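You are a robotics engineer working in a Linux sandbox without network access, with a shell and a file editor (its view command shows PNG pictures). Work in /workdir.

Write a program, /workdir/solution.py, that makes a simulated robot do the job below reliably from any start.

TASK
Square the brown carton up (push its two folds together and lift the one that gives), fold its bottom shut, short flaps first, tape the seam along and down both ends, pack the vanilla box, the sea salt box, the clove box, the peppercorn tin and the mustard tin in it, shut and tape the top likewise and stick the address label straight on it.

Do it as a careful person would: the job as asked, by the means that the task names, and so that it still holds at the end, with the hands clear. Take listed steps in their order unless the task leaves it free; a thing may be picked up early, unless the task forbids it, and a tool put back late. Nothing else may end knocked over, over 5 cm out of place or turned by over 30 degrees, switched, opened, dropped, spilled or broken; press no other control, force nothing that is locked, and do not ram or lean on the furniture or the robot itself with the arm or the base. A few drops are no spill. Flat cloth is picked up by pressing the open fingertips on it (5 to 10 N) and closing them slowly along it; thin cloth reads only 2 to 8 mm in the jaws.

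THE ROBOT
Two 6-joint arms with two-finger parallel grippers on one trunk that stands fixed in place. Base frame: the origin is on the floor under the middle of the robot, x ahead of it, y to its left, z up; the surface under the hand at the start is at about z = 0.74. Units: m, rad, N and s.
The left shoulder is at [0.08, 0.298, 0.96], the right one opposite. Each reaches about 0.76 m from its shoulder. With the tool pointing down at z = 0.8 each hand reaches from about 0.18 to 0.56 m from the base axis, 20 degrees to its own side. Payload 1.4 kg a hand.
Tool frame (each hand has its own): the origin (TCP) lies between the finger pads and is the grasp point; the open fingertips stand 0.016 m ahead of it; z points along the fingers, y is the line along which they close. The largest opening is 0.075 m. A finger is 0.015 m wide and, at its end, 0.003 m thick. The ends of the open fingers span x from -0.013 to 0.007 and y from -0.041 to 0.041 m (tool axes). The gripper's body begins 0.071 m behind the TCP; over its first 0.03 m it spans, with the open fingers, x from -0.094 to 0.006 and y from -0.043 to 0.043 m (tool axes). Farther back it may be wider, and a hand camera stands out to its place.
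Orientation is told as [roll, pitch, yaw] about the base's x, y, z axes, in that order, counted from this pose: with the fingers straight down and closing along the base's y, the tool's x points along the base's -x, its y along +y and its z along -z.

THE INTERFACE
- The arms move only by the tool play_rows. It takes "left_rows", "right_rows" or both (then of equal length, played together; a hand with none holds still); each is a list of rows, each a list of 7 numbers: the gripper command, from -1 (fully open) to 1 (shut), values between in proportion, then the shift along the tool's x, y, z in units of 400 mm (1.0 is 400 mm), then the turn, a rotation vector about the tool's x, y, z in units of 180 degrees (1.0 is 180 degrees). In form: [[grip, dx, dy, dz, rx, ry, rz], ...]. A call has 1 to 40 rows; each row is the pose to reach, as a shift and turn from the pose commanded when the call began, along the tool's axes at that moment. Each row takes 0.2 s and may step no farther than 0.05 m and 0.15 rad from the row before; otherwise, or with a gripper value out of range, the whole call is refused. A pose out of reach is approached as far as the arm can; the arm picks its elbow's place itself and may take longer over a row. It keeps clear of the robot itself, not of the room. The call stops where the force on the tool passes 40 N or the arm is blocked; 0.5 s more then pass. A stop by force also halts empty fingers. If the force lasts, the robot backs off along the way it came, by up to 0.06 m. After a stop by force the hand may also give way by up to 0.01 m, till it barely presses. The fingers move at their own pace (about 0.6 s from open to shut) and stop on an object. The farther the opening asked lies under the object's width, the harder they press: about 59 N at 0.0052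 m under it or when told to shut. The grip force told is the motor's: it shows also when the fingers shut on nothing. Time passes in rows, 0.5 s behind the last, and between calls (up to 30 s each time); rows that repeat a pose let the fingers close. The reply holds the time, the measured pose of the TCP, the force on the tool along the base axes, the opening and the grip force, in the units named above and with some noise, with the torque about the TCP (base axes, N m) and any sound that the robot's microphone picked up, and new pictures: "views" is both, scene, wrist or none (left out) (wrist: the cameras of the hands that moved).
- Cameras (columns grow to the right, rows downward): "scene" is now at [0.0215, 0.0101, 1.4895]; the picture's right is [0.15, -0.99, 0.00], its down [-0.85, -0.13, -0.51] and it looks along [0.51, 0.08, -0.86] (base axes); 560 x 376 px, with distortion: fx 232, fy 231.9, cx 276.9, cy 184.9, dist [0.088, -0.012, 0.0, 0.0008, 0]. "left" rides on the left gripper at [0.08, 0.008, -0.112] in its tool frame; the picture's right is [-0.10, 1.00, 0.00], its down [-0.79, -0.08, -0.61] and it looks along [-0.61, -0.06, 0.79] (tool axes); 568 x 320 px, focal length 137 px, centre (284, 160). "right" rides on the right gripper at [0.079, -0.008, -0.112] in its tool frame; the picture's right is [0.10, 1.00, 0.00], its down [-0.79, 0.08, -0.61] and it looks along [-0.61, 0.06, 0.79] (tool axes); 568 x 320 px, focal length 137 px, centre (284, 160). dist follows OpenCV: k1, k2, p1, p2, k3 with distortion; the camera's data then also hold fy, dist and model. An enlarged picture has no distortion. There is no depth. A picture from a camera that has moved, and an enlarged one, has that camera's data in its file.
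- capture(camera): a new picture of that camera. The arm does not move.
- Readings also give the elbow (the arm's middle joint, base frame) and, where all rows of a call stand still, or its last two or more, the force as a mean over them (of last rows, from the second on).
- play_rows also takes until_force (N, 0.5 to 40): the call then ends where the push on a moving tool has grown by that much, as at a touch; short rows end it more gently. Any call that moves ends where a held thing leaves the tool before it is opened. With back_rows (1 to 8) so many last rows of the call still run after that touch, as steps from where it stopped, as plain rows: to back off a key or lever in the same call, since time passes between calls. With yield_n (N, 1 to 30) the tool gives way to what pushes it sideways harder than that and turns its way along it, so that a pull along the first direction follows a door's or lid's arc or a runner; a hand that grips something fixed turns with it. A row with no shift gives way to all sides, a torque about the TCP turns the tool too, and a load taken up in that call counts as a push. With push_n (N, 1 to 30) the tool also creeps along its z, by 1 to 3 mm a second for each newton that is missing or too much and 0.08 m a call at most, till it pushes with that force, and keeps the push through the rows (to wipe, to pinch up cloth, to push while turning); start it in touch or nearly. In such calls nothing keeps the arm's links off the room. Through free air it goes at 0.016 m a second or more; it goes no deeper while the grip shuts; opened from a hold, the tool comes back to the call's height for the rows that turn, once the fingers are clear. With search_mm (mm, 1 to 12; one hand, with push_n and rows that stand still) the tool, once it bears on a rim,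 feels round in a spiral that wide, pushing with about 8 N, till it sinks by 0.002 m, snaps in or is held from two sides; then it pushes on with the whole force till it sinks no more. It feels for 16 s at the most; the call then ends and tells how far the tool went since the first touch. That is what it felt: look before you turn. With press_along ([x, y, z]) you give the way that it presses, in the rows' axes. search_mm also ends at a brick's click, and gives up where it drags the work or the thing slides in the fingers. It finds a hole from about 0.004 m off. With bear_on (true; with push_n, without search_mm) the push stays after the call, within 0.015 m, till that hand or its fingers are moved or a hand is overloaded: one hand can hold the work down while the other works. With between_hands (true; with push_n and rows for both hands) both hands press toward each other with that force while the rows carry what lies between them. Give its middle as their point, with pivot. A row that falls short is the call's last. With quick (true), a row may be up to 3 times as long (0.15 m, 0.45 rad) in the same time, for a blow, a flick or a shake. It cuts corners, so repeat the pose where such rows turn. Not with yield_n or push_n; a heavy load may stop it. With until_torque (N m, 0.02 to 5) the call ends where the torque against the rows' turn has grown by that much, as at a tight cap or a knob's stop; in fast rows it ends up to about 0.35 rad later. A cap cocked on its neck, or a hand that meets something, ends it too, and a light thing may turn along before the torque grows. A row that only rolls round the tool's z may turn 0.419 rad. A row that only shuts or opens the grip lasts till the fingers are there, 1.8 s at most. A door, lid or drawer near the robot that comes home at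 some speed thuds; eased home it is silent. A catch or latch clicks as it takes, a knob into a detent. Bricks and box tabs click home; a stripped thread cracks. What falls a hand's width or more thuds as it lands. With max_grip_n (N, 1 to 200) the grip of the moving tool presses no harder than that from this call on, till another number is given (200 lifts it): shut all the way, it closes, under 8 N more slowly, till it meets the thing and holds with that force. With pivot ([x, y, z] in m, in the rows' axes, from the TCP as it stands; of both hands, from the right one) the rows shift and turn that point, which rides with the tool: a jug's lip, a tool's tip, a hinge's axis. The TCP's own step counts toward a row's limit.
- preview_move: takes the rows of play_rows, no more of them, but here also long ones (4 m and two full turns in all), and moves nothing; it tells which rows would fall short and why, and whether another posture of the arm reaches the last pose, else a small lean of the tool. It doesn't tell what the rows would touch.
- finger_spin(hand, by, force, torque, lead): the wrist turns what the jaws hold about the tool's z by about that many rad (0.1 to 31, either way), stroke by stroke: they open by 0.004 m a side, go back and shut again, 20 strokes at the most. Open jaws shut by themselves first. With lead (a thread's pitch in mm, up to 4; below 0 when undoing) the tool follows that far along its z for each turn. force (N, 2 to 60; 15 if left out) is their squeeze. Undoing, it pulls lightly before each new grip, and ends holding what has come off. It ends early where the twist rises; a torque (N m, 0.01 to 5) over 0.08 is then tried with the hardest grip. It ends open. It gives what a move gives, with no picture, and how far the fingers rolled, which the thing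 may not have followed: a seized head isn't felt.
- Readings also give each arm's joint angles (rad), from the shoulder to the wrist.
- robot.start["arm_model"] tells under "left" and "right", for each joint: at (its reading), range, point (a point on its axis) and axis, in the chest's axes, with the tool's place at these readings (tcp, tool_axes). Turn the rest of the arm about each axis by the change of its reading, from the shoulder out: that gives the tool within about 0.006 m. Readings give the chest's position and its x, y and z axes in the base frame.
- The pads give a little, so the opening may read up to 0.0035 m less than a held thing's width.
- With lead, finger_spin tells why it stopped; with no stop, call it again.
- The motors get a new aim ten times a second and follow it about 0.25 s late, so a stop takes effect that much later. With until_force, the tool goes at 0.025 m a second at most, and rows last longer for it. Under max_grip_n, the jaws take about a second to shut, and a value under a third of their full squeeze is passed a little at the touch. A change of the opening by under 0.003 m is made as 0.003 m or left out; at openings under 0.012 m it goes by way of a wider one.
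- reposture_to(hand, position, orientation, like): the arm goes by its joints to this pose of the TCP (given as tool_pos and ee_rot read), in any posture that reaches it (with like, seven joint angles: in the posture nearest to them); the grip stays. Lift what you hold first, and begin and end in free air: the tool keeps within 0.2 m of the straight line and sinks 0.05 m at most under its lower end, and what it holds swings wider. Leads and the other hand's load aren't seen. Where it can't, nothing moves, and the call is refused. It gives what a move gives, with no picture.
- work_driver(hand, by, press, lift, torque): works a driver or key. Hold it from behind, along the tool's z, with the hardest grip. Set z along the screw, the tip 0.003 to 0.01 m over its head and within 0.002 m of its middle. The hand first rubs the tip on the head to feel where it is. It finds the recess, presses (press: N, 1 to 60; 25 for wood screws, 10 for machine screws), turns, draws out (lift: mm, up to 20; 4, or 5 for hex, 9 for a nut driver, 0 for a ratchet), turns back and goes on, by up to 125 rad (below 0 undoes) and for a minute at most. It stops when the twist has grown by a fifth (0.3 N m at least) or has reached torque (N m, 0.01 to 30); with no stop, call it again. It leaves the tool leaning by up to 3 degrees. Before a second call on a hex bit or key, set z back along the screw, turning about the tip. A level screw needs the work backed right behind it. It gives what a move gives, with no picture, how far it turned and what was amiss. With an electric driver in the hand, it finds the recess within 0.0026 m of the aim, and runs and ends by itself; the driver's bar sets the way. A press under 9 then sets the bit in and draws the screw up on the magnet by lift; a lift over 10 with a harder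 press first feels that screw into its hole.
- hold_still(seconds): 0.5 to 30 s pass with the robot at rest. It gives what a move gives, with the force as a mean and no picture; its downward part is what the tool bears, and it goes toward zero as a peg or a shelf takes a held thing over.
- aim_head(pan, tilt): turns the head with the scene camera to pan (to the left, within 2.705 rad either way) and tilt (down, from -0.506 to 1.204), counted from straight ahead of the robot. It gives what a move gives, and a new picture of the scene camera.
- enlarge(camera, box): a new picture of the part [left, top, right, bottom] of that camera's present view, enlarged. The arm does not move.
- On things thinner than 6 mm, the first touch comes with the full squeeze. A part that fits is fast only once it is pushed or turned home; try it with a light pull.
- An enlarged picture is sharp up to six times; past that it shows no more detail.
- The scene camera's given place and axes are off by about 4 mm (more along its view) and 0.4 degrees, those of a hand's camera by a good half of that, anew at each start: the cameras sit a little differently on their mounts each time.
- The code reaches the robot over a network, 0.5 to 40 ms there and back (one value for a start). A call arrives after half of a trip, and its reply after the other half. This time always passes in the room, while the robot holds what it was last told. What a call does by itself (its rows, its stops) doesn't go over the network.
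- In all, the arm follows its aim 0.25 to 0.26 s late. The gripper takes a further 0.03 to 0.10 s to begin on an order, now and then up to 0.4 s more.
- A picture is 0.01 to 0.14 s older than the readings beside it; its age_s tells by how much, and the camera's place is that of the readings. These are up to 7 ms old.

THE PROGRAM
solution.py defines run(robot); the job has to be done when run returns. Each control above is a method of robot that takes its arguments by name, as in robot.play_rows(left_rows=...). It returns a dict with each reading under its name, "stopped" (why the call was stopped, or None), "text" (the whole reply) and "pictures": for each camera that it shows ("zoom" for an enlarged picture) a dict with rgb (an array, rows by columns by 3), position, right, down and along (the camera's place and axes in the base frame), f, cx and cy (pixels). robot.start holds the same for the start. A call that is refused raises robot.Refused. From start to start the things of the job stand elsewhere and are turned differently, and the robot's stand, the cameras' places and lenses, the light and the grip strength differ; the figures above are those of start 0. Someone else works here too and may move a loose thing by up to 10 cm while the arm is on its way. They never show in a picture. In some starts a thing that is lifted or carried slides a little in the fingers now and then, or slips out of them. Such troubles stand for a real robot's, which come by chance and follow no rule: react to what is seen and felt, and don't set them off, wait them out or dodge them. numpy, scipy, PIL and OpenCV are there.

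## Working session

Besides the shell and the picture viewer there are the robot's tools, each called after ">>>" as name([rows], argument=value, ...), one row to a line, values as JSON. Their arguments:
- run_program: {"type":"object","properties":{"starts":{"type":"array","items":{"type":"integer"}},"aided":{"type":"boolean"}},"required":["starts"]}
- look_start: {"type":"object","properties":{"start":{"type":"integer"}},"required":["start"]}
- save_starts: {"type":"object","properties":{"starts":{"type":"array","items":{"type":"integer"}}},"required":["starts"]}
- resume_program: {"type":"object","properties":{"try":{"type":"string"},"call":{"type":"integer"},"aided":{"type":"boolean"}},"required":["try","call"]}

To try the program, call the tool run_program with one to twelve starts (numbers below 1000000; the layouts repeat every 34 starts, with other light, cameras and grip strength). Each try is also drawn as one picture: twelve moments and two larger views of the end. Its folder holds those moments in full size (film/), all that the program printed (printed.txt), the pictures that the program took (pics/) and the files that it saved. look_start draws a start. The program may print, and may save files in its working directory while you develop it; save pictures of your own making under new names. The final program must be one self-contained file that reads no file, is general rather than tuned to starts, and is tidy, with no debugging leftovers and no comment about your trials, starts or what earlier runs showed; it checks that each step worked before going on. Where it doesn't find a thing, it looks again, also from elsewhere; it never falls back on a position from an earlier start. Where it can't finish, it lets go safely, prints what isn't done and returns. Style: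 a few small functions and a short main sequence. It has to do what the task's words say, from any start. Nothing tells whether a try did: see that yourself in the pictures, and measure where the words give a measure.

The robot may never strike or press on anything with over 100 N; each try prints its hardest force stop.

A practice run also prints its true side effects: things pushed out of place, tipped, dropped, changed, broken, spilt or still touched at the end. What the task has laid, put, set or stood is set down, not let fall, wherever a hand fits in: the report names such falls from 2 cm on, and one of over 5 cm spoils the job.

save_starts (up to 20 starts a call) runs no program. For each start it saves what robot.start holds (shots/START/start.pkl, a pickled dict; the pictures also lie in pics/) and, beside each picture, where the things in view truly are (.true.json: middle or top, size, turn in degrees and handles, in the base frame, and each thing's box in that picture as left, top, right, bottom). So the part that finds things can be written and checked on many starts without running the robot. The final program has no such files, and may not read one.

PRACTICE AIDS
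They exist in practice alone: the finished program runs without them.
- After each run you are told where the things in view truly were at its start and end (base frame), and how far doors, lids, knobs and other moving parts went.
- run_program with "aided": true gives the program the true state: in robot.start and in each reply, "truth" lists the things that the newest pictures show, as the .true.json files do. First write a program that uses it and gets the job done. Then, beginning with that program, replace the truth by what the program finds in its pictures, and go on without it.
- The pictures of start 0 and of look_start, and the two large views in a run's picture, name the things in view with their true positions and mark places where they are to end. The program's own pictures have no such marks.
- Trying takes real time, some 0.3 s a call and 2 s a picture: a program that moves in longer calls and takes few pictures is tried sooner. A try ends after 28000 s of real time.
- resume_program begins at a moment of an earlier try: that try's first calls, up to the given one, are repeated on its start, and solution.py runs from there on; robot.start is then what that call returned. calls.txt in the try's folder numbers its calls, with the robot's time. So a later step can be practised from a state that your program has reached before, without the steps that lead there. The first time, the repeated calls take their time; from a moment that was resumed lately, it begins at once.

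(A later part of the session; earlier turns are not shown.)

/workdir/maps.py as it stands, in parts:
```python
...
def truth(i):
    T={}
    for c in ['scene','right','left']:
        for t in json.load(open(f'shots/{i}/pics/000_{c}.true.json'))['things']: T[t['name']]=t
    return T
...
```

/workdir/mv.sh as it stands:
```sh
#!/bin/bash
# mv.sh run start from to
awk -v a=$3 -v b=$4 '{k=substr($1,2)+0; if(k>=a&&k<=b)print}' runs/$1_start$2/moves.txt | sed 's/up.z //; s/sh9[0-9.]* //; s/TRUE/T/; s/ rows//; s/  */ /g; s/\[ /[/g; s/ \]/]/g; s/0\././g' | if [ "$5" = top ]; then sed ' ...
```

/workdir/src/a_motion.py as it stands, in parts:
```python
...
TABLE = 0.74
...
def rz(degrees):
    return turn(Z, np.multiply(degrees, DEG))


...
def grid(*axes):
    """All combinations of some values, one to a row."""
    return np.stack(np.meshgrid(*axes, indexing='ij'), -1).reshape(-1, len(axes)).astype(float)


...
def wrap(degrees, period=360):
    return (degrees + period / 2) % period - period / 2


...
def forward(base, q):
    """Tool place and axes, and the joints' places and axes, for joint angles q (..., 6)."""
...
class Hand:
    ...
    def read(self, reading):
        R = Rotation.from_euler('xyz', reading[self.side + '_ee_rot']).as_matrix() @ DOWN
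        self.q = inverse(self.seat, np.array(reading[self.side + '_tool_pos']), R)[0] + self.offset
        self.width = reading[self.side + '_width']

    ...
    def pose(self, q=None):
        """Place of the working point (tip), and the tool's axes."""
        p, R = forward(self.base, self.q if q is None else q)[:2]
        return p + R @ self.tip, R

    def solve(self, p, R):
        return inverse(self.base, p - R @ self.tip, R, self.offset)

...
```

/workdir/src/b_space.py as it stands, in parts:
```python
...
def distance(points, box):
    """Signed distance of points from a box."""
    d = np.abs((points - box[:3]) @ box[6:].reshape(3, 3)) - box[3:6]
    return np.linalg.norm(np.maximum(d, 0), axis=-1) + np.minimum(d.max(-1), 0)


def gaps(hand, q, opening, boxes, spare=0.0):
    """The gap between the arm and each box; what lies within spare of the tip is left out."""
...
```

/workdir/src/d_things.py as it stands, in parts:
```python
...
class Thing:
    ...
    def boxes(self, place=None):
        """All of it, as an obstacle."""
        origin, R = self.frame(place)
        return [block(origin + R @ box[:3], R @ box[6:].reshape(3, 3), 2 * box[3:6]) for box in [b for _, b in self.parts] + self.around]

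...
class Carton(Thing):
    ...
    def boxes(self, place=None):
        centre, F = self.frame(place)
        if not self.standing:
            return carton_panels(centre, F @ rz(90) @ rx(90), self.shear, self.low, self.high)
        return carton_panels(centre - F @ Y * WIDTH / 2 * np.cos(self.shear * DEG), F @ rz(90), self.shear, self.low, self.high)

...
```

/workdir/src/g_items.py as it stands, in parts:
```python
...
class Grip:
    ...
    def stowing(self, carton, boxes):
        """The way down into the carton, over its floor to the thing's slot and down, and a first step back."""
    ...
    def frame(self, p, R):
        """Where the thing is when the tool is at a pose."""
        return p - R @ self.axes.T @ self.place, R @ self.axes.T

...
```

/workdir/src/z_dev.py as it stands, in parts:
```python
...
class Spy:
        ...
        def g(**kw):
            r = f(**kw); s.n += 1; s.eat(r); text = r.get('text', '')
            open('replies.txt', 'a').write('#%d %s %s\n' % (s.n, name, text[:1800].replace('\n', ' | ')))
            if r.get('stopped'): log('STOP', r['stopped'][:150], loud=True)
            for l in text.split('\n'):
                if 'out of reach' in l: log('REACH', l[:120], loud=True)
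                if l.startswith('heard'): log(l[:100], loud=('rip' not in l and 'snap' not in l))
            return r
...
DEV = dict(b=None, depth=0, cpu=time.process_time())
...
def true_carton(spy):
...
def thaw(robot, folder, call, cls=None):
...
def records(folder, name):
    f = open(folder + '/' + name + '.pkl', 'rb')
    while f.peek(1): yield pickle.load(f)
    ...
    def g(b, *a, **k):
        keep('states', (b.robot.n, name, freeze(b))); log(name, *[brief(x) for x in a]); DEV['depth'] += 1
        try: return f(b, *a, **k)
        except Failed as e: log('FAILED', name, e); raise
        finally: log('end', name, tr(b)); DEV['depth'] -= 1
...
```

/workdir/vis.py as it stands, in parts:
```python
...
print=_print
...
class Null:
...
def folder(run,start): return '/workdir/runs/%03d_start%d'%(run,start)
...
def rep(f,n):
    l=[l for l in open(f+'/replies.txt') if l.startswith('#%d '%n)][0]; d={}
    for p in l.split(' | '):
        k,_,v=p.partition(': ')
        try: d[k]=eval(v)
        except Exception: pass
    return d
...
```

```bash
cd /workdir; cat src/g_items.py; sed -n '1,100p' src/d_things.py | grep -n "def items" -A12
```

```text
# ---------------------------------------------------------------- the goods

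class Grip:
    """How a hand holds one of the goods: the tool's axes and place in the frame of that thing."""

    def __init__(self, hand, thing, side, lean, back=0.0):
        self.hand, self.thing, self.side, self.width = hand, thing, side, thing.size[1 - side // 90]
        self.axes, self.place = attitude(side, lean), max(thing.size[2] - 0.008, 0.023) * Z - back * thing.size * rz(side)[:, 0]
        self.opening = min(OPEN, self.width + 0.03)

    def best(self, places, axes, opening, boxes, cost):
        """Of some paths of the tool, the best one: its score and its waypoints."""
        self.hand.tip = np.zeros(3)
        axes = np.broadcast_to(axes, places.shape + (3,))
        between = np.concatenate([places, (places[:, 1:] + places[:, :-1]) / 2], 1), np.concatenate([axes, axes[:, 1:]], 1)
        score = rate(self.hand, *between, opening, boxes) - cost
        return score.max(), [way(p, R) for p, R in zip(places[score.argmax()], axes[score.argmax()])]

    def taking(self, boxes, slack=(0,)):
        """The way down to the thing and up with it; the jaws may meet it askew by the angles in slack."""
        thing = self.thing
        g = grid(range(0, 360, 15) if thing.round else (0, 180), [0] if thing.round else slack, slack)
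        frames = rz(thing.place[2] + g[:, 0])
        axes = rz(g[:, 1]) @ frames @ turn(rz(self.side) @ X, g[:, 2] * DEG) @ self.axes
        down = thing.frame()[0] + frames @ self.place + 0.01 * np.abs(np.sin(g[:, 2:] * DEG)) * Z
        farther = inverse(self.hand.base, down + 0.015 * unit(down - self.hand.base), axes, self.hand.offset)[1]
        cost = ((g[:, 1:] / 16) ** 2).sum(1) + 50 * max(0, self.width - 0.054) + 10 * np.maximum(-farther, 0)
        return self.best(np.stack([down + 0.03 * Z - 0.04 * axes[..., 2], down, down + 0.05 * Z], 1), axes[:, None], self.opening, boxes, cost)

    def setting(self, spots, worth, boxes, toward):
        """The way down to one of some spots on the table, if possible with the thing's length toward a point."""
        g = grid(range(len(spots)), range(0, 360, 20))
        spots, worth, frames = spots[g[:, 0].astype(int)], worth[g[:, 0].astype(int)], rz(g[:, 1])
        askew = wrap(g[:, 1] - np.arctan2(*(spots - toward).T[1::-1]) / DEG, 180) * (not self.thing.round)
        down = spots + frames @ self.place
        return self.best(np.stack([down + 0.05 * Z, down], 1), (frames @ self.axes)[:, None], self.width + 0.02, boxes, (askew / 50) ** 2 - worth)

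    def stowing(self, carton, boxes):
        """The way down into the carton, over its floor to the thing's slot and down, and a first step back."""
        thing, height = self.thing, vec(1, 0.7, 0.4, 0.15, 0.055, 0.05, 0, 0.15)
        g = grid((-100, -90, -80, 80, 90, 100) if thing.round else (-90, 90), (-12, -6, 0, 6, 12), range(-18, 19, 6), (0, 15, 30))
        frames = carton.frame()[1] @ rx(g[:, 1]) @ ry(g[:, 2]) @ rz(g[:, 0])
        floor = np.array([carton.at(*xy, 0.006 - HEIGHT / 2) for xy in [thing.entry] * 5 + [thing.slot] * 3])
        middles = floor + ((np.abs(frames[:, 2]) @ thing.size / 2)[:, None] + 0.19 * height)[..., None] * Z
        frames = turn(unit(np.cross(floor[0] - self.hand.base, Z)), g[:, 3:] * height ** 2 * DEG) @ frames[:, None]
        places = middles + frames @ (self.place - thing.size[2] / 2 * Z)
        boxes = [box for box in boxes if box[2] > TABLE + 0.012]
        return self.best(places, frames @ self.axes, self.width + 0.008, boxes, ((g[:, 1:3] / 25) ** 2).sum(1) + g[:, 3] / 200)

    def frame(self, p, R):
        """Where the thing is when the tool is at a pose."""
        return p - R @ self.axes.T @ self.place, R @ self.axes.T

    def holds(self):
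        return abs(self.hand.width - self.width) < 0.007


def pick(bench, grip, points):
    """Take one of the goods, after a last look at where it stands."""
    hand, thing, before = grip.hand, grip.thing, grip.thing.place
    bench.approach({hand: dict(points[0], opening=grip.opening)})
    if not bench.sight(hand, thing):
        raise Failed('the %s is not where it was' % thing.name)
    shift, twist = vec(*(thing.place - before)[:2], 0), rz((thing.place - before)[2] * (not thing.round))
    above, down, up = (way(point['p'] + shift, twist @ point['R']) for point in points)
    bench.move({hand: [above, down]}, 0.08)
    if hand.lag() < 0.014:
        bench.move({hand: way(opening=SHUT, rows=6)}, max_grip_n=16)
    if not grip.holds() or hand.opening:
        bench.move({hand: [way(opening=grip.opening, rows=3), above]}, 0.1)
        raise Failed('the hand did not get the %s' % thing.name)
    corners = grid(*[(-0.5, 0, 0.5)] * 3) * thing.size + thing.size[2] / 2 * Z
    hand.load = np.column_stack([(corners - grip.place) @ grip.axes, np.full(27, 0.002)])
    bench.held[hand] = grip
    bench.move({hand: up}, 0.1)


def lay(bench, grip, down, opening, back):
    """Set what a hand holds down at a waypoint, let go and draw back."""
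    hand = grip.hand
    bench.move({hand: dict(down, push=-1.5 * Z)}, 0.07)
    if not grip.holds():
        raise Failed('the %s slipped from the hand' % grip.thing.name)
    origin, R = grip.frame(*hand.pose())
    grip.thing.place = vec(*origin[:2], np.arctan2(R[1, 0], R[0, 0]) / DEG)
    hand.load = np.zeros((0, 4))
    del bench.held[hand]
    bench.move({hand: [way(opening=opening, push=np.zeros(3), rows=4)] + back}, 0.12)


def free_spots(bench, hand, thing, zone):
    """Places on the table for a thing, clear of the others and handy for packing, and what each is worth."""
    spots = grid(np.arange(0.22, 0.7, 0.02), np.arange(-0.2, 0.7, 0.02), [TABLE])
    radius = 0.006 + 0.42 * np.linalg.norm(thing.size[:2])
    apart = lambda boxes: np.min([distance(spots + 0.005 * Z, box) for box in boxes], 0) - radius
    room, reach = apart(bench.boxes(thing)[1:]), np.linalg.norm((spots - bench.left.base)[:, :2], axis=1)
    worth = 30 * np.minimum(room, 0.045) - 60 * np.clip(0.02 - apart(zone), 0, 0.1) - 15 * np.maximum(np.abs(reach - 0.34) - 0.08, 0) - 1.35
    worth -= 25 * np.maximum(0.33 - spots[:, 0], 0)
    good = (room > 0.012) & (bench.inside(spots) > radius + 0.01) & (np.linalg.norm((spots - hand.base)[:, :2], axis=1) < 0.68)
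    best = np.flatnonzero(good)[np.argsort(-worth[good])[:60:3]]
    return spots[best], worth[best]


def shift(bench, thing, zone):
    """Move one of the goods to a better place on the table, out of a zone."""
    boxes, plans = bench.boxes(thing), []
    for hand in bench.hands:
        spots, worth = free_spots(bench, hand, thing, zone)
        for side, lean, back in itertools.product((0, 90) if 0.055 < thing.size[0] < 0.07 else [0], (0, 10, 20, 30, 40, 50, 55, 60), [0] if thing.round else (0, 0.3, -0.3)):
            grip = Grip(hand, thing, side, lean, back)
            score, taking = grip.taking(boxes, range(-30, 31, 10))
            if len(spots) and score > max([-15] + [plan[0] - 3 for plan in plans]):
                more, setting = grip.setting(spots, worth, boxes, bench.left.base)
                plans.append((score + more - lean / 100 - 3 * abs(back), grip, taking, setting))
    score, grip, taking, setting = max(plans, key=lambda plan: plan[0], default=(-99,) * 4)
    if score < -20:
        raise Failed('no hand can move the ' + thing.name)
    if np.linalg.norm(setting[1]['p'] - taking[1]['p']) < 0.015:
        return
    bench.park(bench.hands[grip.hand is bench.left], wide=True)
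    pick(bench, grip, taking)
    bench.approach({grip.hand: setting[0]}, boxes)
    lay(bench, grip, setting[1], grip.width + 0.02, setting[:1])


def plan_packing(bench, thing, carton):
    """The best grip that takes a thing from the table into a carton: how far it falls short of the ideal, the grip and the way to the thing."""
    boxes, plans = bench.boxes(thing, bench.carton) + carton.boxes(), []
    for lean in (-20, -10, 0, 5, 10, 15, 20, 30, 40, 50):
        grip = Grip(bench.left, thing, 0, lean)
        plans.append((grip.stowing(carton, carton.boxes())[0], grip, *grip.taking(boxes)))
    ideal = max(plan[0] for plan in plans) + 1.5
    return min(((ideal - stowing - min(score, 1.5), grip, taking) for stowing, grip, score, taking in plans), key=lambda plan: plan[0])


def make_room(bench, zone):
    """Move the goods that stand in a zone, or where they could not be packed from."""
    ready = bench.carton.but(place=bench.site, shear=90.0, standing=True, low=np.full(4, 90.0), high=vec(0, -30, 0, -30))
    for thing in sorted(bench.items, key=lambda thing: -thing.place[1]):
        for _ in range(2):
            near = min(distance(thing.solids()[0], box).min() for box in zone) < 0.005
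            if not near and plan_packing(bench, thing, ready)[0] < 1.0:
                break
            insist(bench, shift, thing, zone)


def in_fingers(bench, grip):
    """Correct a grip by how the thing shows between the fingers."""
    def slid(numbers):
        other = copy.copy(grip)
        other.axes, other.place = grip.axes @ ry(numbers[2]), grip.place + grip.axes @ vec(numbers[0], 0, numbers[1])
        return other

    def model(numbers):
        origin, R = slid(numbers).frame(*grip.hand.pose())
        return [(view, [origin + form(box) @ R.T for form, box in grip.thing.parts])]

    view = bench.glance(grip.hand)
    image = view.closed(grip.thing.colour(view).astype(np.float32), grip.hand.pose()[0], 0.008)
    numbers, met = match(model, [image], np.zeros(3), vec(0.006, 0.004, 6), (0.014, 0.01, 0.006, 0.004, 0.004))
    return slid(numbers) if met[0] > 0.5 else grip


def stow(bench, grip, path):
    """Lower what a hand holds into its slot or, where it lands on something there, a little beside it."""
    hand = grip.hand
    for aside in 0.012 * np.array([0 * X, -Y, Y, -X, X]):
        points = [way(point['p'] + aside, point['R']) for point in path]
        bench.move({hand: points[1:6]}, 0.07)
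        if hand.pose()[0][2] < points[5]['p'][2] + 0.012:
            bench.settle(hand)
            return lay(bench, grip, points[6], grip.width + 0.008, points[7:] + points[2::-1])
    bench.move({hand: points[2::-1]}, 0.07)
    raise Failed('the %s finds no room in the carton' % grip.thing.name)


def pack(bench, thing):
    """Put one of the goods into the open carton."""
    if thing in bench.packed:
        return
    carton = bench.see_carton()
    if plan_packing(bench, thing, carton)[0] > 1.6:
        shift(bench, thing, [site_zone(bench)])
    shortfall, grip, taking = plan_packing(bench, thing, carton)
    if shortfall > 10:
        raise Failed('no grip takes the %s into the carton' % thing.name)
    boxes = bench.boxes(thing)
    pick(bench, grip, taking)
    bench.approach({grip.hand: grip.stowing(carton, boxes)[1][0]}, boxes)
    grip = bench.held[grip.hand] = in_fingers(bench, grip)
    stow(bench, grip, grip.stowing(carton, boxes)[1])
    bench.packed.append(thing)
79:def items():
80-    return [item('vanilla box', prism, (0.115, 0.032, 0.026), pale, (0.032, 0.028), (0.044, 0.034)),
81-            item('sea salt box', prism, (0.066, 0.046, 0.04), lambda view: view.colour(213, 25, 0.35), (-0.018, 0.045), (-0.033, 0.06)),
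82-            item('clove box', prism, (0.06, 0.042, 0.036), lambda view: view.colour(4, 14, 0.35), (0.028, -0.06), (0.036, -0.069)),
83-            item('peppercorn tin', drum, (0.053, 0.053, 0.04), lambda view: view.colour(115, 45, 0.2), (-0.024, -0.045), (-0.033, -0.073)),
84-            item('mustard tin', drum, (0.053, 0.053, 0.04), lambda view: view.colour(53, 11, 0.42), (-0.014, -0.011), (-0.014, -0.011))]
85-
86-
87-def tape_gun():
88-    roll, handle = upright(0.035, 0.009, (0.108, 0.108, 0.048), 0.005), upright(-0.0937, -0.0173, (0.12, 0.022, 0.032), 0.013)
89-    return Thing('tape gun', [(drum, roll), (prism, handle)], lambda view: view.colour(15, 28, 0.25), range(-180, 180, 10), 0.3,
90-                 [upright(0.11, -0.035, (0.088, 0.056, 0.058))])
91-
```

```bash
cd /workdir; for s in 37 34; do echo == $s; sed -n '/ pack vanilla/,/end pack_goods/p' runs/057_start$s/log.txt | grep -v "end \| carton \[\|let_go\|steer" | cut -c1-150; done
```

```text
== 37
 #289 764s pack vanilla box
  #290 764s pick vanilla box/left .
   #293 773s sight True vani(-4,-3,-1) met0.85
  #299 785s in_fingers True moved [-0.745  1.03   2.783] true [ 5.441  1.86  -1.11 ]
  #301 790s lay vanilla box/left . 0.04 .
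 #303 794s pack sea salt box
  #305 798s pick sea salt box/left .
   #308 806s sight True sea (-8,0,-0) met0.90
  #314 819s in_fingers False moved [0. 0. 0.] true [ 5.079 -0.514 -3.361]
  #316 825s lay sea salt box/left . 0.054 .
 #318 829s pack clove box
  #320 832s pick clove box/left .
   #323 839s sight True clov(-9,-0,0) met0.99
  #329 852s in_fingers True moved [ 1.171  5.969 -2.861] true [ 7.423  0.7   -7.146]
  #331 857s lay clove box/left . 0.05 .
 #333 862s pack peppercorn tin
  #335 865s pick peppercorn tin/left .
   #338 877s sight True pepp(-7,0,0) met0.84
  #345 893s in_fingers True moved [ 0.003 -1.487  0.146] true [5.016 3.203 0.655]
  #347 899s lay peppercorn tin/left . 0.061 .
 #349 903s pack mustard tin
  #351 906s pick mustard tin/left .
   #354 921s sight True must(-8,-1,0) met0.54
  #360 935s in_fingers False moved [0. 0. 0.] true [ 6.432 -1.381 -0.827]
  #366 963s FAILED pack the mustard tin finds no room in the carton
 #366 963s Trying again: the mustard tin finds no room in the carton
  #369 970s lay mustard tin/left . 0.073 .
 #376 981s seek must(-8,-4,0)
 #376 981s pack mustard tin
  #379 985s pick mustard tin/left .
   #382 1001s sight True must(-7,-1,0) met0.54
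  #389 1017s in_fingers False moved [0. 0. 0.] true [ 5.91   1.503 -2.145]
  #395 1045s FAILED pack the mustard tin finds no room in the carton
 #395 1045s Trying again: the mustard tin finds no room in the carton
  #398 1052s lay mustard tin/left . 0.073 .
 #405 1063s seek must(-7,-3,0)
 #405 1063s pack mustard tin
  #408 1067s pick mustard tin/left .
   #411 1082s sight True must(-10,-1,0) met0.50
  #417 1094s in_fingers False moved [0. 0. 0.] true [ 4.833  5.083 -4.803]
  #423 1122s FAILED pack the mustard tin finds no room in the carton
 #423 1122s Trying again: the mustard tin finds no room in the carton
  #427 1130s lay mustard tin/left . 0.073 .
 #434 1141s seek must(-6,-4,0)
 #434 1141s pack mustard tin
  #437 1145s pick mustard tin/left .
   #440 1162s sight True must(-6,-1,0) met0.50
  #446 1176s in_fingers False moved [0. 0. 0.] true [ 6.033  0.26  -0.641]
  #452 1204s FAILED pack the mustard tin finds no room in the carton
 #452 1204s Trying again: the mustard tin finds no room in the carton
  #456 1213s lay mustard tin/left . 0.073 .
 #463 1223s seek must(-7,-4,0)
 #463 1223s pack mustard tin
  #466 1228s pick mustard tin/left .
   #469 1242s sight True must(-10,0,0) met0.43
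  #475 1256s in_fingers False moved [0. 0. 0.] true [ 5.189  2.363 -2.844]
  #478 1267s lay mustard tin/left . 0.061 .
== 34
 #296 778s pack vanilla box
  #297 778s shift vanilla box .
   #298 786s pick vanilla box/left .
    #301 790s sight True vani(-1,-2,0) met0.91
   #306 800s lay vanilla box/left . 0.052000000000000005 .
  #308 803s pick vanilla box/left .
   #311 809s sight True vani(-4,-1,1) met0.89
  #317 822s in_fingers True moved [ 0.108 -2.564 -0.741] true [ 2.666 -4.139 -1.094]
  #319 828s lay vanilla box/left . 0.04 .
 #321 832s pack sea salt box
  #324 838s pick sea salt box/left .
   #327 846s sight True sea (-2,1,-0) met1.00
  #333 859s in_fingers True moved [-0.303  0.337  0.678] true [ 4.245  3.285 -3.21 ]
  #335 864s lay sea salt box/left . 0.054 .
 #337 869s pack clove box
  #339 872s pick clove box/left .
   #342 879s sight True clov(-2,0,0) met1.00
  #349 895s in_fingers True moved [-0.71   1.081  3.549] true [3.254 2.607 3.54 ]
  #351 900s lay clove box/left . 0.05 .
 #353 905s pack peppercorn tin
  #355 908s pick peppercorn tin/left .
   #358 921s sight True pepp(-3,-3,0) met0.86
  #365 936s in_fingers True moved [-0.142  1.684 -0.284] true [ 3.799  4.796 -2.683]
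  #367 942s lay peppercorn tin/left . 0.061 .
 #369 947s pack mustard tin
  #371 950s pick mustard tin/left .
   #374 965s sight True must(-5,-0,0) met0.68
  #381 980s in_fingers True moved [ 0.472 -1.192 -1.926] true [ 3.143 -3.693 -2.815]
  #387 1007s FAILED pack the mustard tin finds no room in the carton
 #387 1007s Trying again: the mustard tin finds no room in the carton
  #391 1016s lay mustard tin/left . 0.073 .
 #398 1028s seek must(-6,-2,0)
 #398 1028s pack mustard tin
  #401 1033s pick mustard tin/left .
   #404 1048s sight True must(-4,-1,0) met0.69
  #411 1062s in_fingers True moved [-0.144 -2.149  0.39 ] true [ 2.308 -2.641  0.597]
  #413 1068s lay mustard tin/left . 0.061 .
```

```bash
cd /workdir; cat > t6.py <<'E'
from vis import *
# packed layouts: true item places in the true carton frame at the entry of each pack / end of pack_goods
def layout(run,s,verbose=False):
    f=folder(run,s); st=[(n,name,x) for n,name,x in records(f,'states') if name in ('pack','shut_top')]
    seen=set()
    for n,name,x in st:
        b=thaw(Null(),f,x); k=len(b.packed)
        if k<4 or k in seen: continue
        seen.add(k); b.robot.fresh=set(b.robot.truth); c=true_carton(b.robot); yaw=wrap(np.degrees(np.arctan2(-c[1][0,0],c[1][1,0])),180)
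        out=[]
        for t in b.packed:
            T=b.robot.truth[t.name]; p=(np.array(T['centre'])-c[0])@rz(yaw); out.append('%s(%.0f,%.0f z%.0f %s)'%(t.name[:3],1e3*p[0],1e3*p[1],1e3*(T['centre'][2]-TABLE),'' if t.round else '%.0f'%wrap(T['yaw']-yaw-90,180)))
        print(s,n,k,'err',((b.carton.place[:2]-c[0][:2])*1e3).round(),' '.join(out))
for s in map(int,sys.argv[2:]): layout(int(sys.argv[1]),s)
E
python3 t6.py 57 37 34 58 59 65 43; ./mv.sh 057 37 359 366 | cut -c1-110; ./mv.sh 057 34 380 387 | cut -c1-110
```

```text
37 349 4 err [-6. -3.] van(46,32 z20 0) sea(-17,35 z27 0) clo(32,-73 z25 1) pep(-33,-71 z27 )
37 480 5 err [-6. -4.] van(46,32 z20 -1) sea(-12,40 z27 7) clo(35,-74 z25 -4) pep(-37,-81 z27 ) mus(-13,-27 z36 )
34 369 4 err [-6. -1.] van(42,33 z20 -0) sea(-14,36 z27 -3) clo(36,-58 z25 -4) pep(-32,-70 z27 )
34 415 5 err [ 3. -3.] van(39,33 z20 1) sea(-17,49 z27 2) clo(38,-62 z25 -10) pep(-35,-69 z27 ) mus(-31,-13 z30 )
58 320 4 err [-5. -3.] van(43,33 z20 0) sea(-30,58 z27 -1) clo(32,-74 z25 0) pep(-34,-76 z27 )
58 336 5 err [-6. -6.] van(43,34 z20 0) sea(-30,59 z27 -1) clo(32,-73 z25 0) pep(-34,-74 z27 ) mus(-19,-9 z25 )
59 344 4 err [-2.  1.] van(45,36 z20 -1) sea(-21,53 z27 -1) clo(39,-70 z25 -3) pep(-34,-70 z27 )
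59 360 5 err [-3.  1.] van(45,36 z20 -1) sea(-21,53 z27 -1) clo(39,-70 z25 -3) pep(-33,-70 z27 ) mus(-15,-13 z26 )
65 353 4 err [-2. -6.] van(43,38 z20 2) sea(-13,41 z27 -1) clo(34,-65 z25 0) pep(-34,-67 z27 )
65 372 5 err [ 20. -16.] van(42,38 z20 3) sea(-15,52 z27 4) clo(33,-66 z25 -0) pep(-34,-67 z27 ) mus(-3,-6 z24 )
43 339 4 err [-2. -7.] van(42,43 z20 2) sea(-21,59 z27 -1) clo(32,-68 z25 -1) pep(-32,-69 z27 )
43 355 5 err [-5. -7.] van(43,43 z20 2) sea(-20,60 z27 -1) clo(33,-68 z25 -1) pep(-31,-68 z27 ) mus(-18,-7 z24 )
#359 935s 2 L[.39 -.003 .971] e[1 -1 1] w52 R[.319 -.313 1.041] e[-1 -3 1] w0 F[4 -3 2] F[1 0 0] T[.41 .013 .7
#361 941s 17 L[.392 -.009 .809] e[3 -8 19] w52 R[.319 -.313 1.041] e[-1 -3 1] w0 F[-3 3 7] F[0 0 0] T[.41 .013
#362 945s 21 L[.395 -.022 .817] e[7 -9 27] w52 R[.319 -.313 1.041] e[-1 -3 1] w0 F[0 2 9] F[0 0 0] T[.411 .013
#363 950s 21 L[.393 .006 .811] e[4 -5 21] w52 R[.319 -.313 1.042] e[-1 -3 2] w0 F[-1 1 8] F[-1 0 0] T[.41 .013
#364 955s 21 L[.384 -.009 .808] e[7 -8 19] w52 R[.319 -.313 1.042] e[-1 -3 2] w0 F[0 0 6] F[2 0 0] T[.41 .013 
#365 960s 21 L[.406 -.007 .808] e[6 -6 18] w52 R[.319 -.313 1.042] e[-1 -3 2] w0 F[-1 0 7] F[1 0 0] T[.409 .01
#366 963s 15 L[.402 -.001 .971] e[2 0 1] w52 R[.319 -.313 1.042] e[-1 -3 2] w0 F[-5 4 -3] F[1 0 1] T[.409 .013
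#380 980s 2 L[.389 -.001 .977] e[2 0 0] w52 R[.32 -.308 1.042] e[0 2 2] w0 F[0 1 0] F[0 0 0] T[.409 .011 .793]
#382 985s 16 L[.397 -.002 .82] e[9 -2 21] w52 R[.32 -.308 1.042] e[0 2 2] w0 F[-1 0 7] F[0 0 0] T[.406 .01 .79
#383 989s 21 L[.394 -.016 .812] e[6 -5 13] w52 R[.32 -.308 1.042] e[0 2 2] w0 F[-1 0 5] F[0 0 0] T[.404 .009 .
#384 994s 21 L[.394 .005 .817] e[6 -8 18] w52 R[.32 -.308 1.042] e[0 2 2] w0 F[-1 -1 7] F[0 0 0] T[.402 .01 .7
#385 999s 21 L[.383 -.008 .815] e[6 -9 16] w52 R[.32 -.308 1.042] e[0 2 2] w0 F[-2 0 5] F[-1 -1 0] T[.397 .008
#386 1004s 21 L[.407 -.001 .816] e[6 -2 17] w52 R[.32 -.308 1.042] e[0 2 2] w0 F[0 0 7] F[0 -1 0] T[.397 .008 
#387 1007s 15 L[.403 .004 .979] e[2 4 0] w52 R[.32 -.308 1.042] e[0 2 2] w0 F[-4 4 -3] F[0 -2 0] T[.397 .008 .
```

```bash
cd /workdir; ./mv.sh 057 37 314 318 top| sed 's/R\[[^]]*\] e\[[^]]*\] w[0-9]*//'; ./mv.sh 057 34 333 337 top| sed 's/R\[[^]]*\] e\[[^]]*\] w[0-9]*//';  grep -A12 "pack sea salt" runs/057_start58/log.txt | grep "in_fin\|lay sea"; ./mv.sh 057 58 284 289 top| sed 's/R\[[^]]*\] e\[[^]]*\] w[0-9]*//'; cat > t5.py <<'E'
from vis import *
for s,n in ((37,316),(34,335),(58,None),(59,None),(65,None)):
    f=folder(57,s); x=[x for k,name,x in records(f,'states') if name=='lay' and pickle.loads(x)['packed']==['vanilla box']][-1]
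    b=DEV['b']=thaw(Null(),f,x); g=b.held[b.left]; c=b.carton
    sc,path=g.stowing(c,b.boxes(g.thing)); q=b.left.solve(np.array([p['p'] for p in path]),np.array([p['R'] for p in path]))[0]
    G=gaps(b.left,q,g.width+.008,c.boxes())
    print(s,'score %.1f'%sc,'high',c.high.round(),'lean',np.degrees(np.arccos(-g.axes[2,2])).round(),'z',path[6]['R'][:,2],'gaps',(G.min(1)*1e3).round(),G.argmin(1))
E
python3 t5.py
```

```text
#315 824s 18 L[.395 .05 .804] e[16 -14 5] w46  F[4 -5 0] F[2 0 1] T[.41 .018 .793] y-2.0 tilt0 top 3,-28,1,?
#316 825s 2 L[.393 .051 .803] e[14 -13 3] w46  F[3 -3 2] F[0 0 0] T[.41 .018 .793] y-2.0 tilt0 top 4,-28,1,?
#317 826s 1 L[.394 .05 .801] e[15 -14 11] w46  F[-2 0 4] F[1 0 1] T[.41 .018 .793] y-2.0 tilt0 top 3,-28,1,?
#318 829s 15 L[.377 .065 .97] e[-12 12 -11] w54  F[4 -3 2] F[1 0 0] T[.41 .018 .793] y-2.4 tilt0 top 1,-28,1,-26
#334 863s 17 L[.404 .048 .804] e[22 -22 11] w46  F[4 -5 1] F[0 0 0] T[.418 .016 .793] y-.9 tilt0 top ?,-28,1,?
#335 864s 2 L[.4 .052 .803] e[17 -18 10] w46  F[-3 0 4] F[0 0 -1] T[.418 .018 .793] y-.8 tilt0 top ?,-28,1,?
#336 865s 1 L[.403 .049 .8] e[20 -21 16] w46  F[0 -3 5] F[-1 2 1] T[.418 .018 .793] y-.8 tilt0 top ?,-28,1,?
#337 869s 15 L[.38 .077 .955] e[-13 18 -18] w54  F[5 -5 2] F[0 0 0] T[.41 .026 .793] y-1.5 tilt0 top 1,-28,0,-26
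  #285 778s in_fingers True moved [ 0.375 -3.801 -0.974] true [ 4.985 -0.893 -3.036]
  #287 784s lay sea salt box/left . 0.054 .
#284 778s 2 L[.424 .094 .978] e[1 0 -3] w46  F[3 -2 -2] F[0 0 0] T[.449 .055 .793] y-.7 tilt0 top 0,-27,1,-26
#286 783s 18 L[.416 .111 .796] e[3 1 -4] w46  F[5 -5 -2] F[2 0 0] T[.449 .055 .793] y-.6 tilt0 top ?,-27,1,?
#287 784s 2 L[.413 .111 .8] e[0 1 0] w46  F[4 -3 -2] F[1 0 0] T[.448 .056 .793] y-.6 tilt0 top ?,-27,1,?
#288 784s 1 L[.414 .107 .791] e[2 -3 1] w46  F[1 0 1] F[-1 0 1] T[.448 .056 .793] y-.6 tilt0 top ?,-27,1,?
#289 788s 15 L[.419 .1 .985] e[-2 1 6] w54  F[0 1 0] F[0 0 0] T[.443 .055 .793] y-.9 tilt0 top -0,-27,1,-26
37 score 0.1 high [ -0. -26.   0. -25.] lean 0.0 z [-0.2    0.211 -0.957] gaps [42. 25. 18. 21. 13.  5. -1.  5.] [8 8 8 3 1 3 4 3]
34 score -0.3 high [  2. -27.   0. -26.] lean 13.0 z [-0.2    0.225 -0.954] gaps [40. 22. 14. 18.  8.  3. -2.  3.] [8 8 8 8 4 6 4 8]
58 score -0.4 high [  0. -27.   0. -25.] lean 1.0 z [-0.101  0.227 -0.969] gaps [44. 22. 10. 14. 14. -1. -1. -1.] [8 8 8 8 8 8 6 8]
59 score -1.0 high [  1. -26.   0. -27.] lean 6.0 z [ 0.     0.215 -0.977] gaps [42. 17.  2.  6.  6. -3. -3. -3.] [8 8 8 8 8 6 6 8]
65 score 0.4 high [  0. -27.   0. -25.] lean 1.0 z [-0.211  0.219 -0.953] gaps [46. 26. 19. 23. 19.  8.  5.  8.] [8 8 8 8 1 3 4 3]
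```

```bash
cd /workdir; cat > t5.py <<'E'
from vis import *
for s,ns in ((37,(314,315,316,317)),(34,(333,334,335,336)),(58,(285,286,287,288)),(65,None)):
    f=folder(57,s); k,x=[(k,x) for k,name,x in records(f,'states') if name=='lay' and pickle.loads(x)['packed']==['vanilla box']][-1]
    b=DEV['b']=thaw(Null(),f,x); g=b.held[b.left]; c=b.carton; h=b.left
    sc,path=g.stowing(c,b.boxes(g.thing))
    print(s,'tool x',path[6]['R'][:,0],'y',path[6]['R'][:,1],'lagq',(h.q-h.goal).round(3),'goal',h.goal.round(2), 'bias',h.bias.round(3))
    for n in (k-1,k,k+1):
        r=rep(f,n); h.read(r); o,R=g.frame(*h.pose()); cs=o+(grid((-.5,.5),(-.5,.5),[0])*g.thing.size)@R.T
        print(' ',n,r['left_wrist_force'],r['left_torque'],'low corners z',((cs[:,2]-TABLE)*1e3).round(),'tcp',((h.pose()[0]-c.frame()[0])*1e3).round(),'gap',(gaps(h,h.q,h.width,c.boxes())*1e3).round())
    T=b.robot.truth['sea salt box']; print('  true',T['centre'],T.get('tilt'),T.get('yaw'))
E
python3 t5.py
```

```text
37 tool x [0.039 0.977 0.208] y [ 0.979  0.004 -0.203] lagq [-0.001 -0.015 -0.015 -0.054  0.     0.002] goal [-0.74  1.01  1.11  1.32 -0.02  0.84] bias [-0.003  0.001  0.031  0.05  -0.008  0.   ]
  315 [4.4, -5.4, -0.2] [-0.15, -0.16, 0.05] low corners z [41. 35. 31. 25.] tcp [-12.  44.  12.] gap [34. 19. 33. 21. 21. 17. 26. 20. 23. 49. 49. 50.]
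  316 [3.3, -3.1, 2.5] [-0.39, -0.37, 0.02] low corners z [40. 33. 30. 23.] tcp [-14.  45.  10.] gap [36. 18. 35. 20. 19. 16. 24. 18. 21. 48. 50. 50.]
  317 [-2.0, 0.4, 3.9] [-0.18, -0.29, 0.05] low corners z [38. 31. 28. 22.] tcp [-14.  44.   8.] gap [36. 16. 35. 21. 17. 15. 24. 17. 22. 47. 48. 48.]
  true [0.398, 0.052, 0.79] 10 -91.0
34 tool x [0.06  0.974 0.218] y [ 0.978 -0.013 -0.208] lagq [-0.005 -0.037 -0.012 -0.067  0.001  0.005] goal [-0.74  1.04  1.1   1.31 -0.03  0.87] bias [ 0.004  0.02   0.035  0.062 -0.008  0.   ]
  334 [3.6, -4.7, 0.7] [-0.19, -0.22, 0.07] low corners z [32. 27. 38. 33.] tcp [-8. 38. 11.] gap [34. 22. 30. 30. 19. 24. 26. 25. 23. 43. 40. 44.]
  335 [-2.8, -0.4, 3.5] [-0.48, -0.5, 0.03] low corners z [32. 27. 37. 32.] tcp [-13.  41.  10.] gap [37. 22. 34. 27. 18. 22. 22. 23. 19. 44. 42. 46.]
  336 [0.5, -2.7, 5.0] [-0.31, -0.39, 0.02] low corners z [28. 23. 34. 29.] tcp [-10.  39.   7.] gap [35. 18. 32. 30. 15. 21. 24. 21. 22. 42. 39. 44.]
  true [0.405, 0.056, 0.79] 6 -92.0
58 tool x [0.017 0.974 0.226] y [ 0.995  0.006 -0.102] lagq [ 0.001 -0.     0.003 -0.001 -0.002  0.004] goal [-0.65  0.89  1.3   1.17 -0.12  0.91] bias [-0.002 -0.018  0.005  0.005 -0.008  0.005]
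  286 [4.8, -4.7, -2.3] [-0.03, 0.01, 0.02] low corners z [32. 28. 18. 14.] tcp [-27.  62.   3.] gap [51. 13. 51.  1.  6. 10.  7. 10.  6. 57. 68. 57.]
  287 [3.9, -2.8, -2.3] [0.02, -0.03, -0.03] low corners z [36. 31. 22. 17.] tcp [-31.  62.   7.] gap [55. 19. 54.  1.  9. 13.  3. 13.  3. 57. 68. 58.]
  288 [0.9, 0.2, 1.3] [0.03, 0.01, 0.01] low corners z [26. 22. 14.  9.] tcp [-29.  58.  -2.] gap [54. 12. 54.  5.  2.  9.  4.  5.  4. 53. 62. 53.]
  true [0.416, 0.116, 0.783] 15 -91.0
65 tool x [-0.008  0.974  0.226] y [ 0.978  0.055 -0.203] lagq [ 0.001 -0.018 -0.005 -0.046  0.003  0.004] goal [-0.7   0.9   1.3   1.25 -0.03  0.83] bias [-0.002  0.01   0.018  0.041 -0.005 -0.002]
  319 [5.1, -4.4, -0.6] [-0.09, -0.15, 0.01] low corners z [39. 32. 29. 22.] tcp [-13.  44.  16.] gap [32. 23. 31. 20. 23. 25. 29. 24. 26. 48. 52. 49.]
  320 [4.2, -3.4, 0.8] [-0.27, -0.23, 0.0] low corners z [40. 33. 29. 22.] tcp [-19.  45.  16.] gap [38. 23. 36. 19. 23. 25. 23. 23. 20. 48. 53. 49.]
  321 [0.0, 0.5, 4.9] [-0.13, -0.2, -0.04] low corners z [37. 30. 27. 20.] tcp [-18.  43.  14.] gap [37. 21. 36. 21. 22. 24. 23. 21. 21. 46. 50. 47.]
  true [0.367, 0.1, 0.795] 14 91.0
```

```bash
cd /workdir; cat > t5.py <<'E'
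from vis import *
for s in (37,34,65,58,59,43):
    f=folder(57,s); k,x=[(k,x) for k,name,x in records(f,'states') if name=='lay' and pickle.loads(x)['packed']==['vanilla box']][-1]
    b=DEV['b']=thaw(Null(),f,x); c=b.carton; h=b.left
    for n in (k,k+1):
        h.read(rep(f,n)); p,R,J,A=forward(h.base,h.q)
        print(s,n,[(d,round(1e3*min(distance(J[4]-d*A[4],bx) for bx in c.boxes()))) for d in (.02,.03,.04,.05,.06,.07)], ((J[4]-.05*A[4]-c.frame()[0])*1e3).round())
E
python3 t5.py; python3 -c "
from PIL import Image
a=[Image.open('runs/057_start%s'%f).crop((140,40,400,240)).resize((780,600),Image.LANCZOS) for f in ('37/film/07_841s.png','58/film/08_765s.png')]
im=Image.new('RGB',(1560,600)); im.paste(a[0],(0,0)); im.paste(a[1],(780,0)); im.save('pics/a.png')"
```

```text
37 316 [(0.02, 64), (0.03, 57), (0.04, 50), (0.05, 43), (0.06, 36), (0.07, 30)] [ 43. -57. 156.]
37 317 [(0.02, 63), (0.03, 56), (0.04, 49), (0.05, 42), (0.06, 35), (0.07, 29)] [ 44. -57. 155.]
34 335 [(0.02, 66), (0.03, 59), (0.04, 52), (0.05, 46), (0.06, 39), (0.07, 34)] [ 40. -60. 158.]
34 336 [(0.02, 64), (0.03, 57), (0.04, 50), (0.05, 44), (0.06, 38), (0.07, 32)] [ 42. -61. 157.]
65 320 [(0.02, 65), (0.03, 58), (0.04, 51), (0.05, 44), (0.06, 38), (0.07, 32)] [ 46. -59. 158.]
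65 321 [(0.02, 64), (0.03, 57), (0.04, 50), (0.05, 43), (0.06, 37), (0.07, 31)] [ 46. -59. 157.]
58 287 [(0.02, 79), (0.03, 71), (0.04, 63), (0.05, 55), (0.06, 47), (0.07, 39)] [ 24. -48. 147.]
58 288 [(0.02, 77), (0.03, 69), (0.04, 61), (0.05, 53), (0.06, 45), (0.07, 37)] [ 24. -50. 141.]
59 311 [(0.02, 62), (0.03, 67), (0.04, 74), (0.05, 77), (0.06, 69), (0.07, 62)] [  1. -55. 149.]
59 312 [(0.02, 60), (0.03, 66), (0.04, 73), (0.05, 74), (0.06, 67), (0.07, 59)] [  2. -55. 143.]
43 305 [(0.02, 66), (0.03, 72), (0.04, 78), (0.05, 74), (0.06, 67), (0.07, 60)] [  2. -47. 155.]
43 306 [(0.02, 63), (0.03, 69), (0.04, 76), (0.05, 73), (0.06, 65), (0.07, 58)] [  2. -48. 149.]
```

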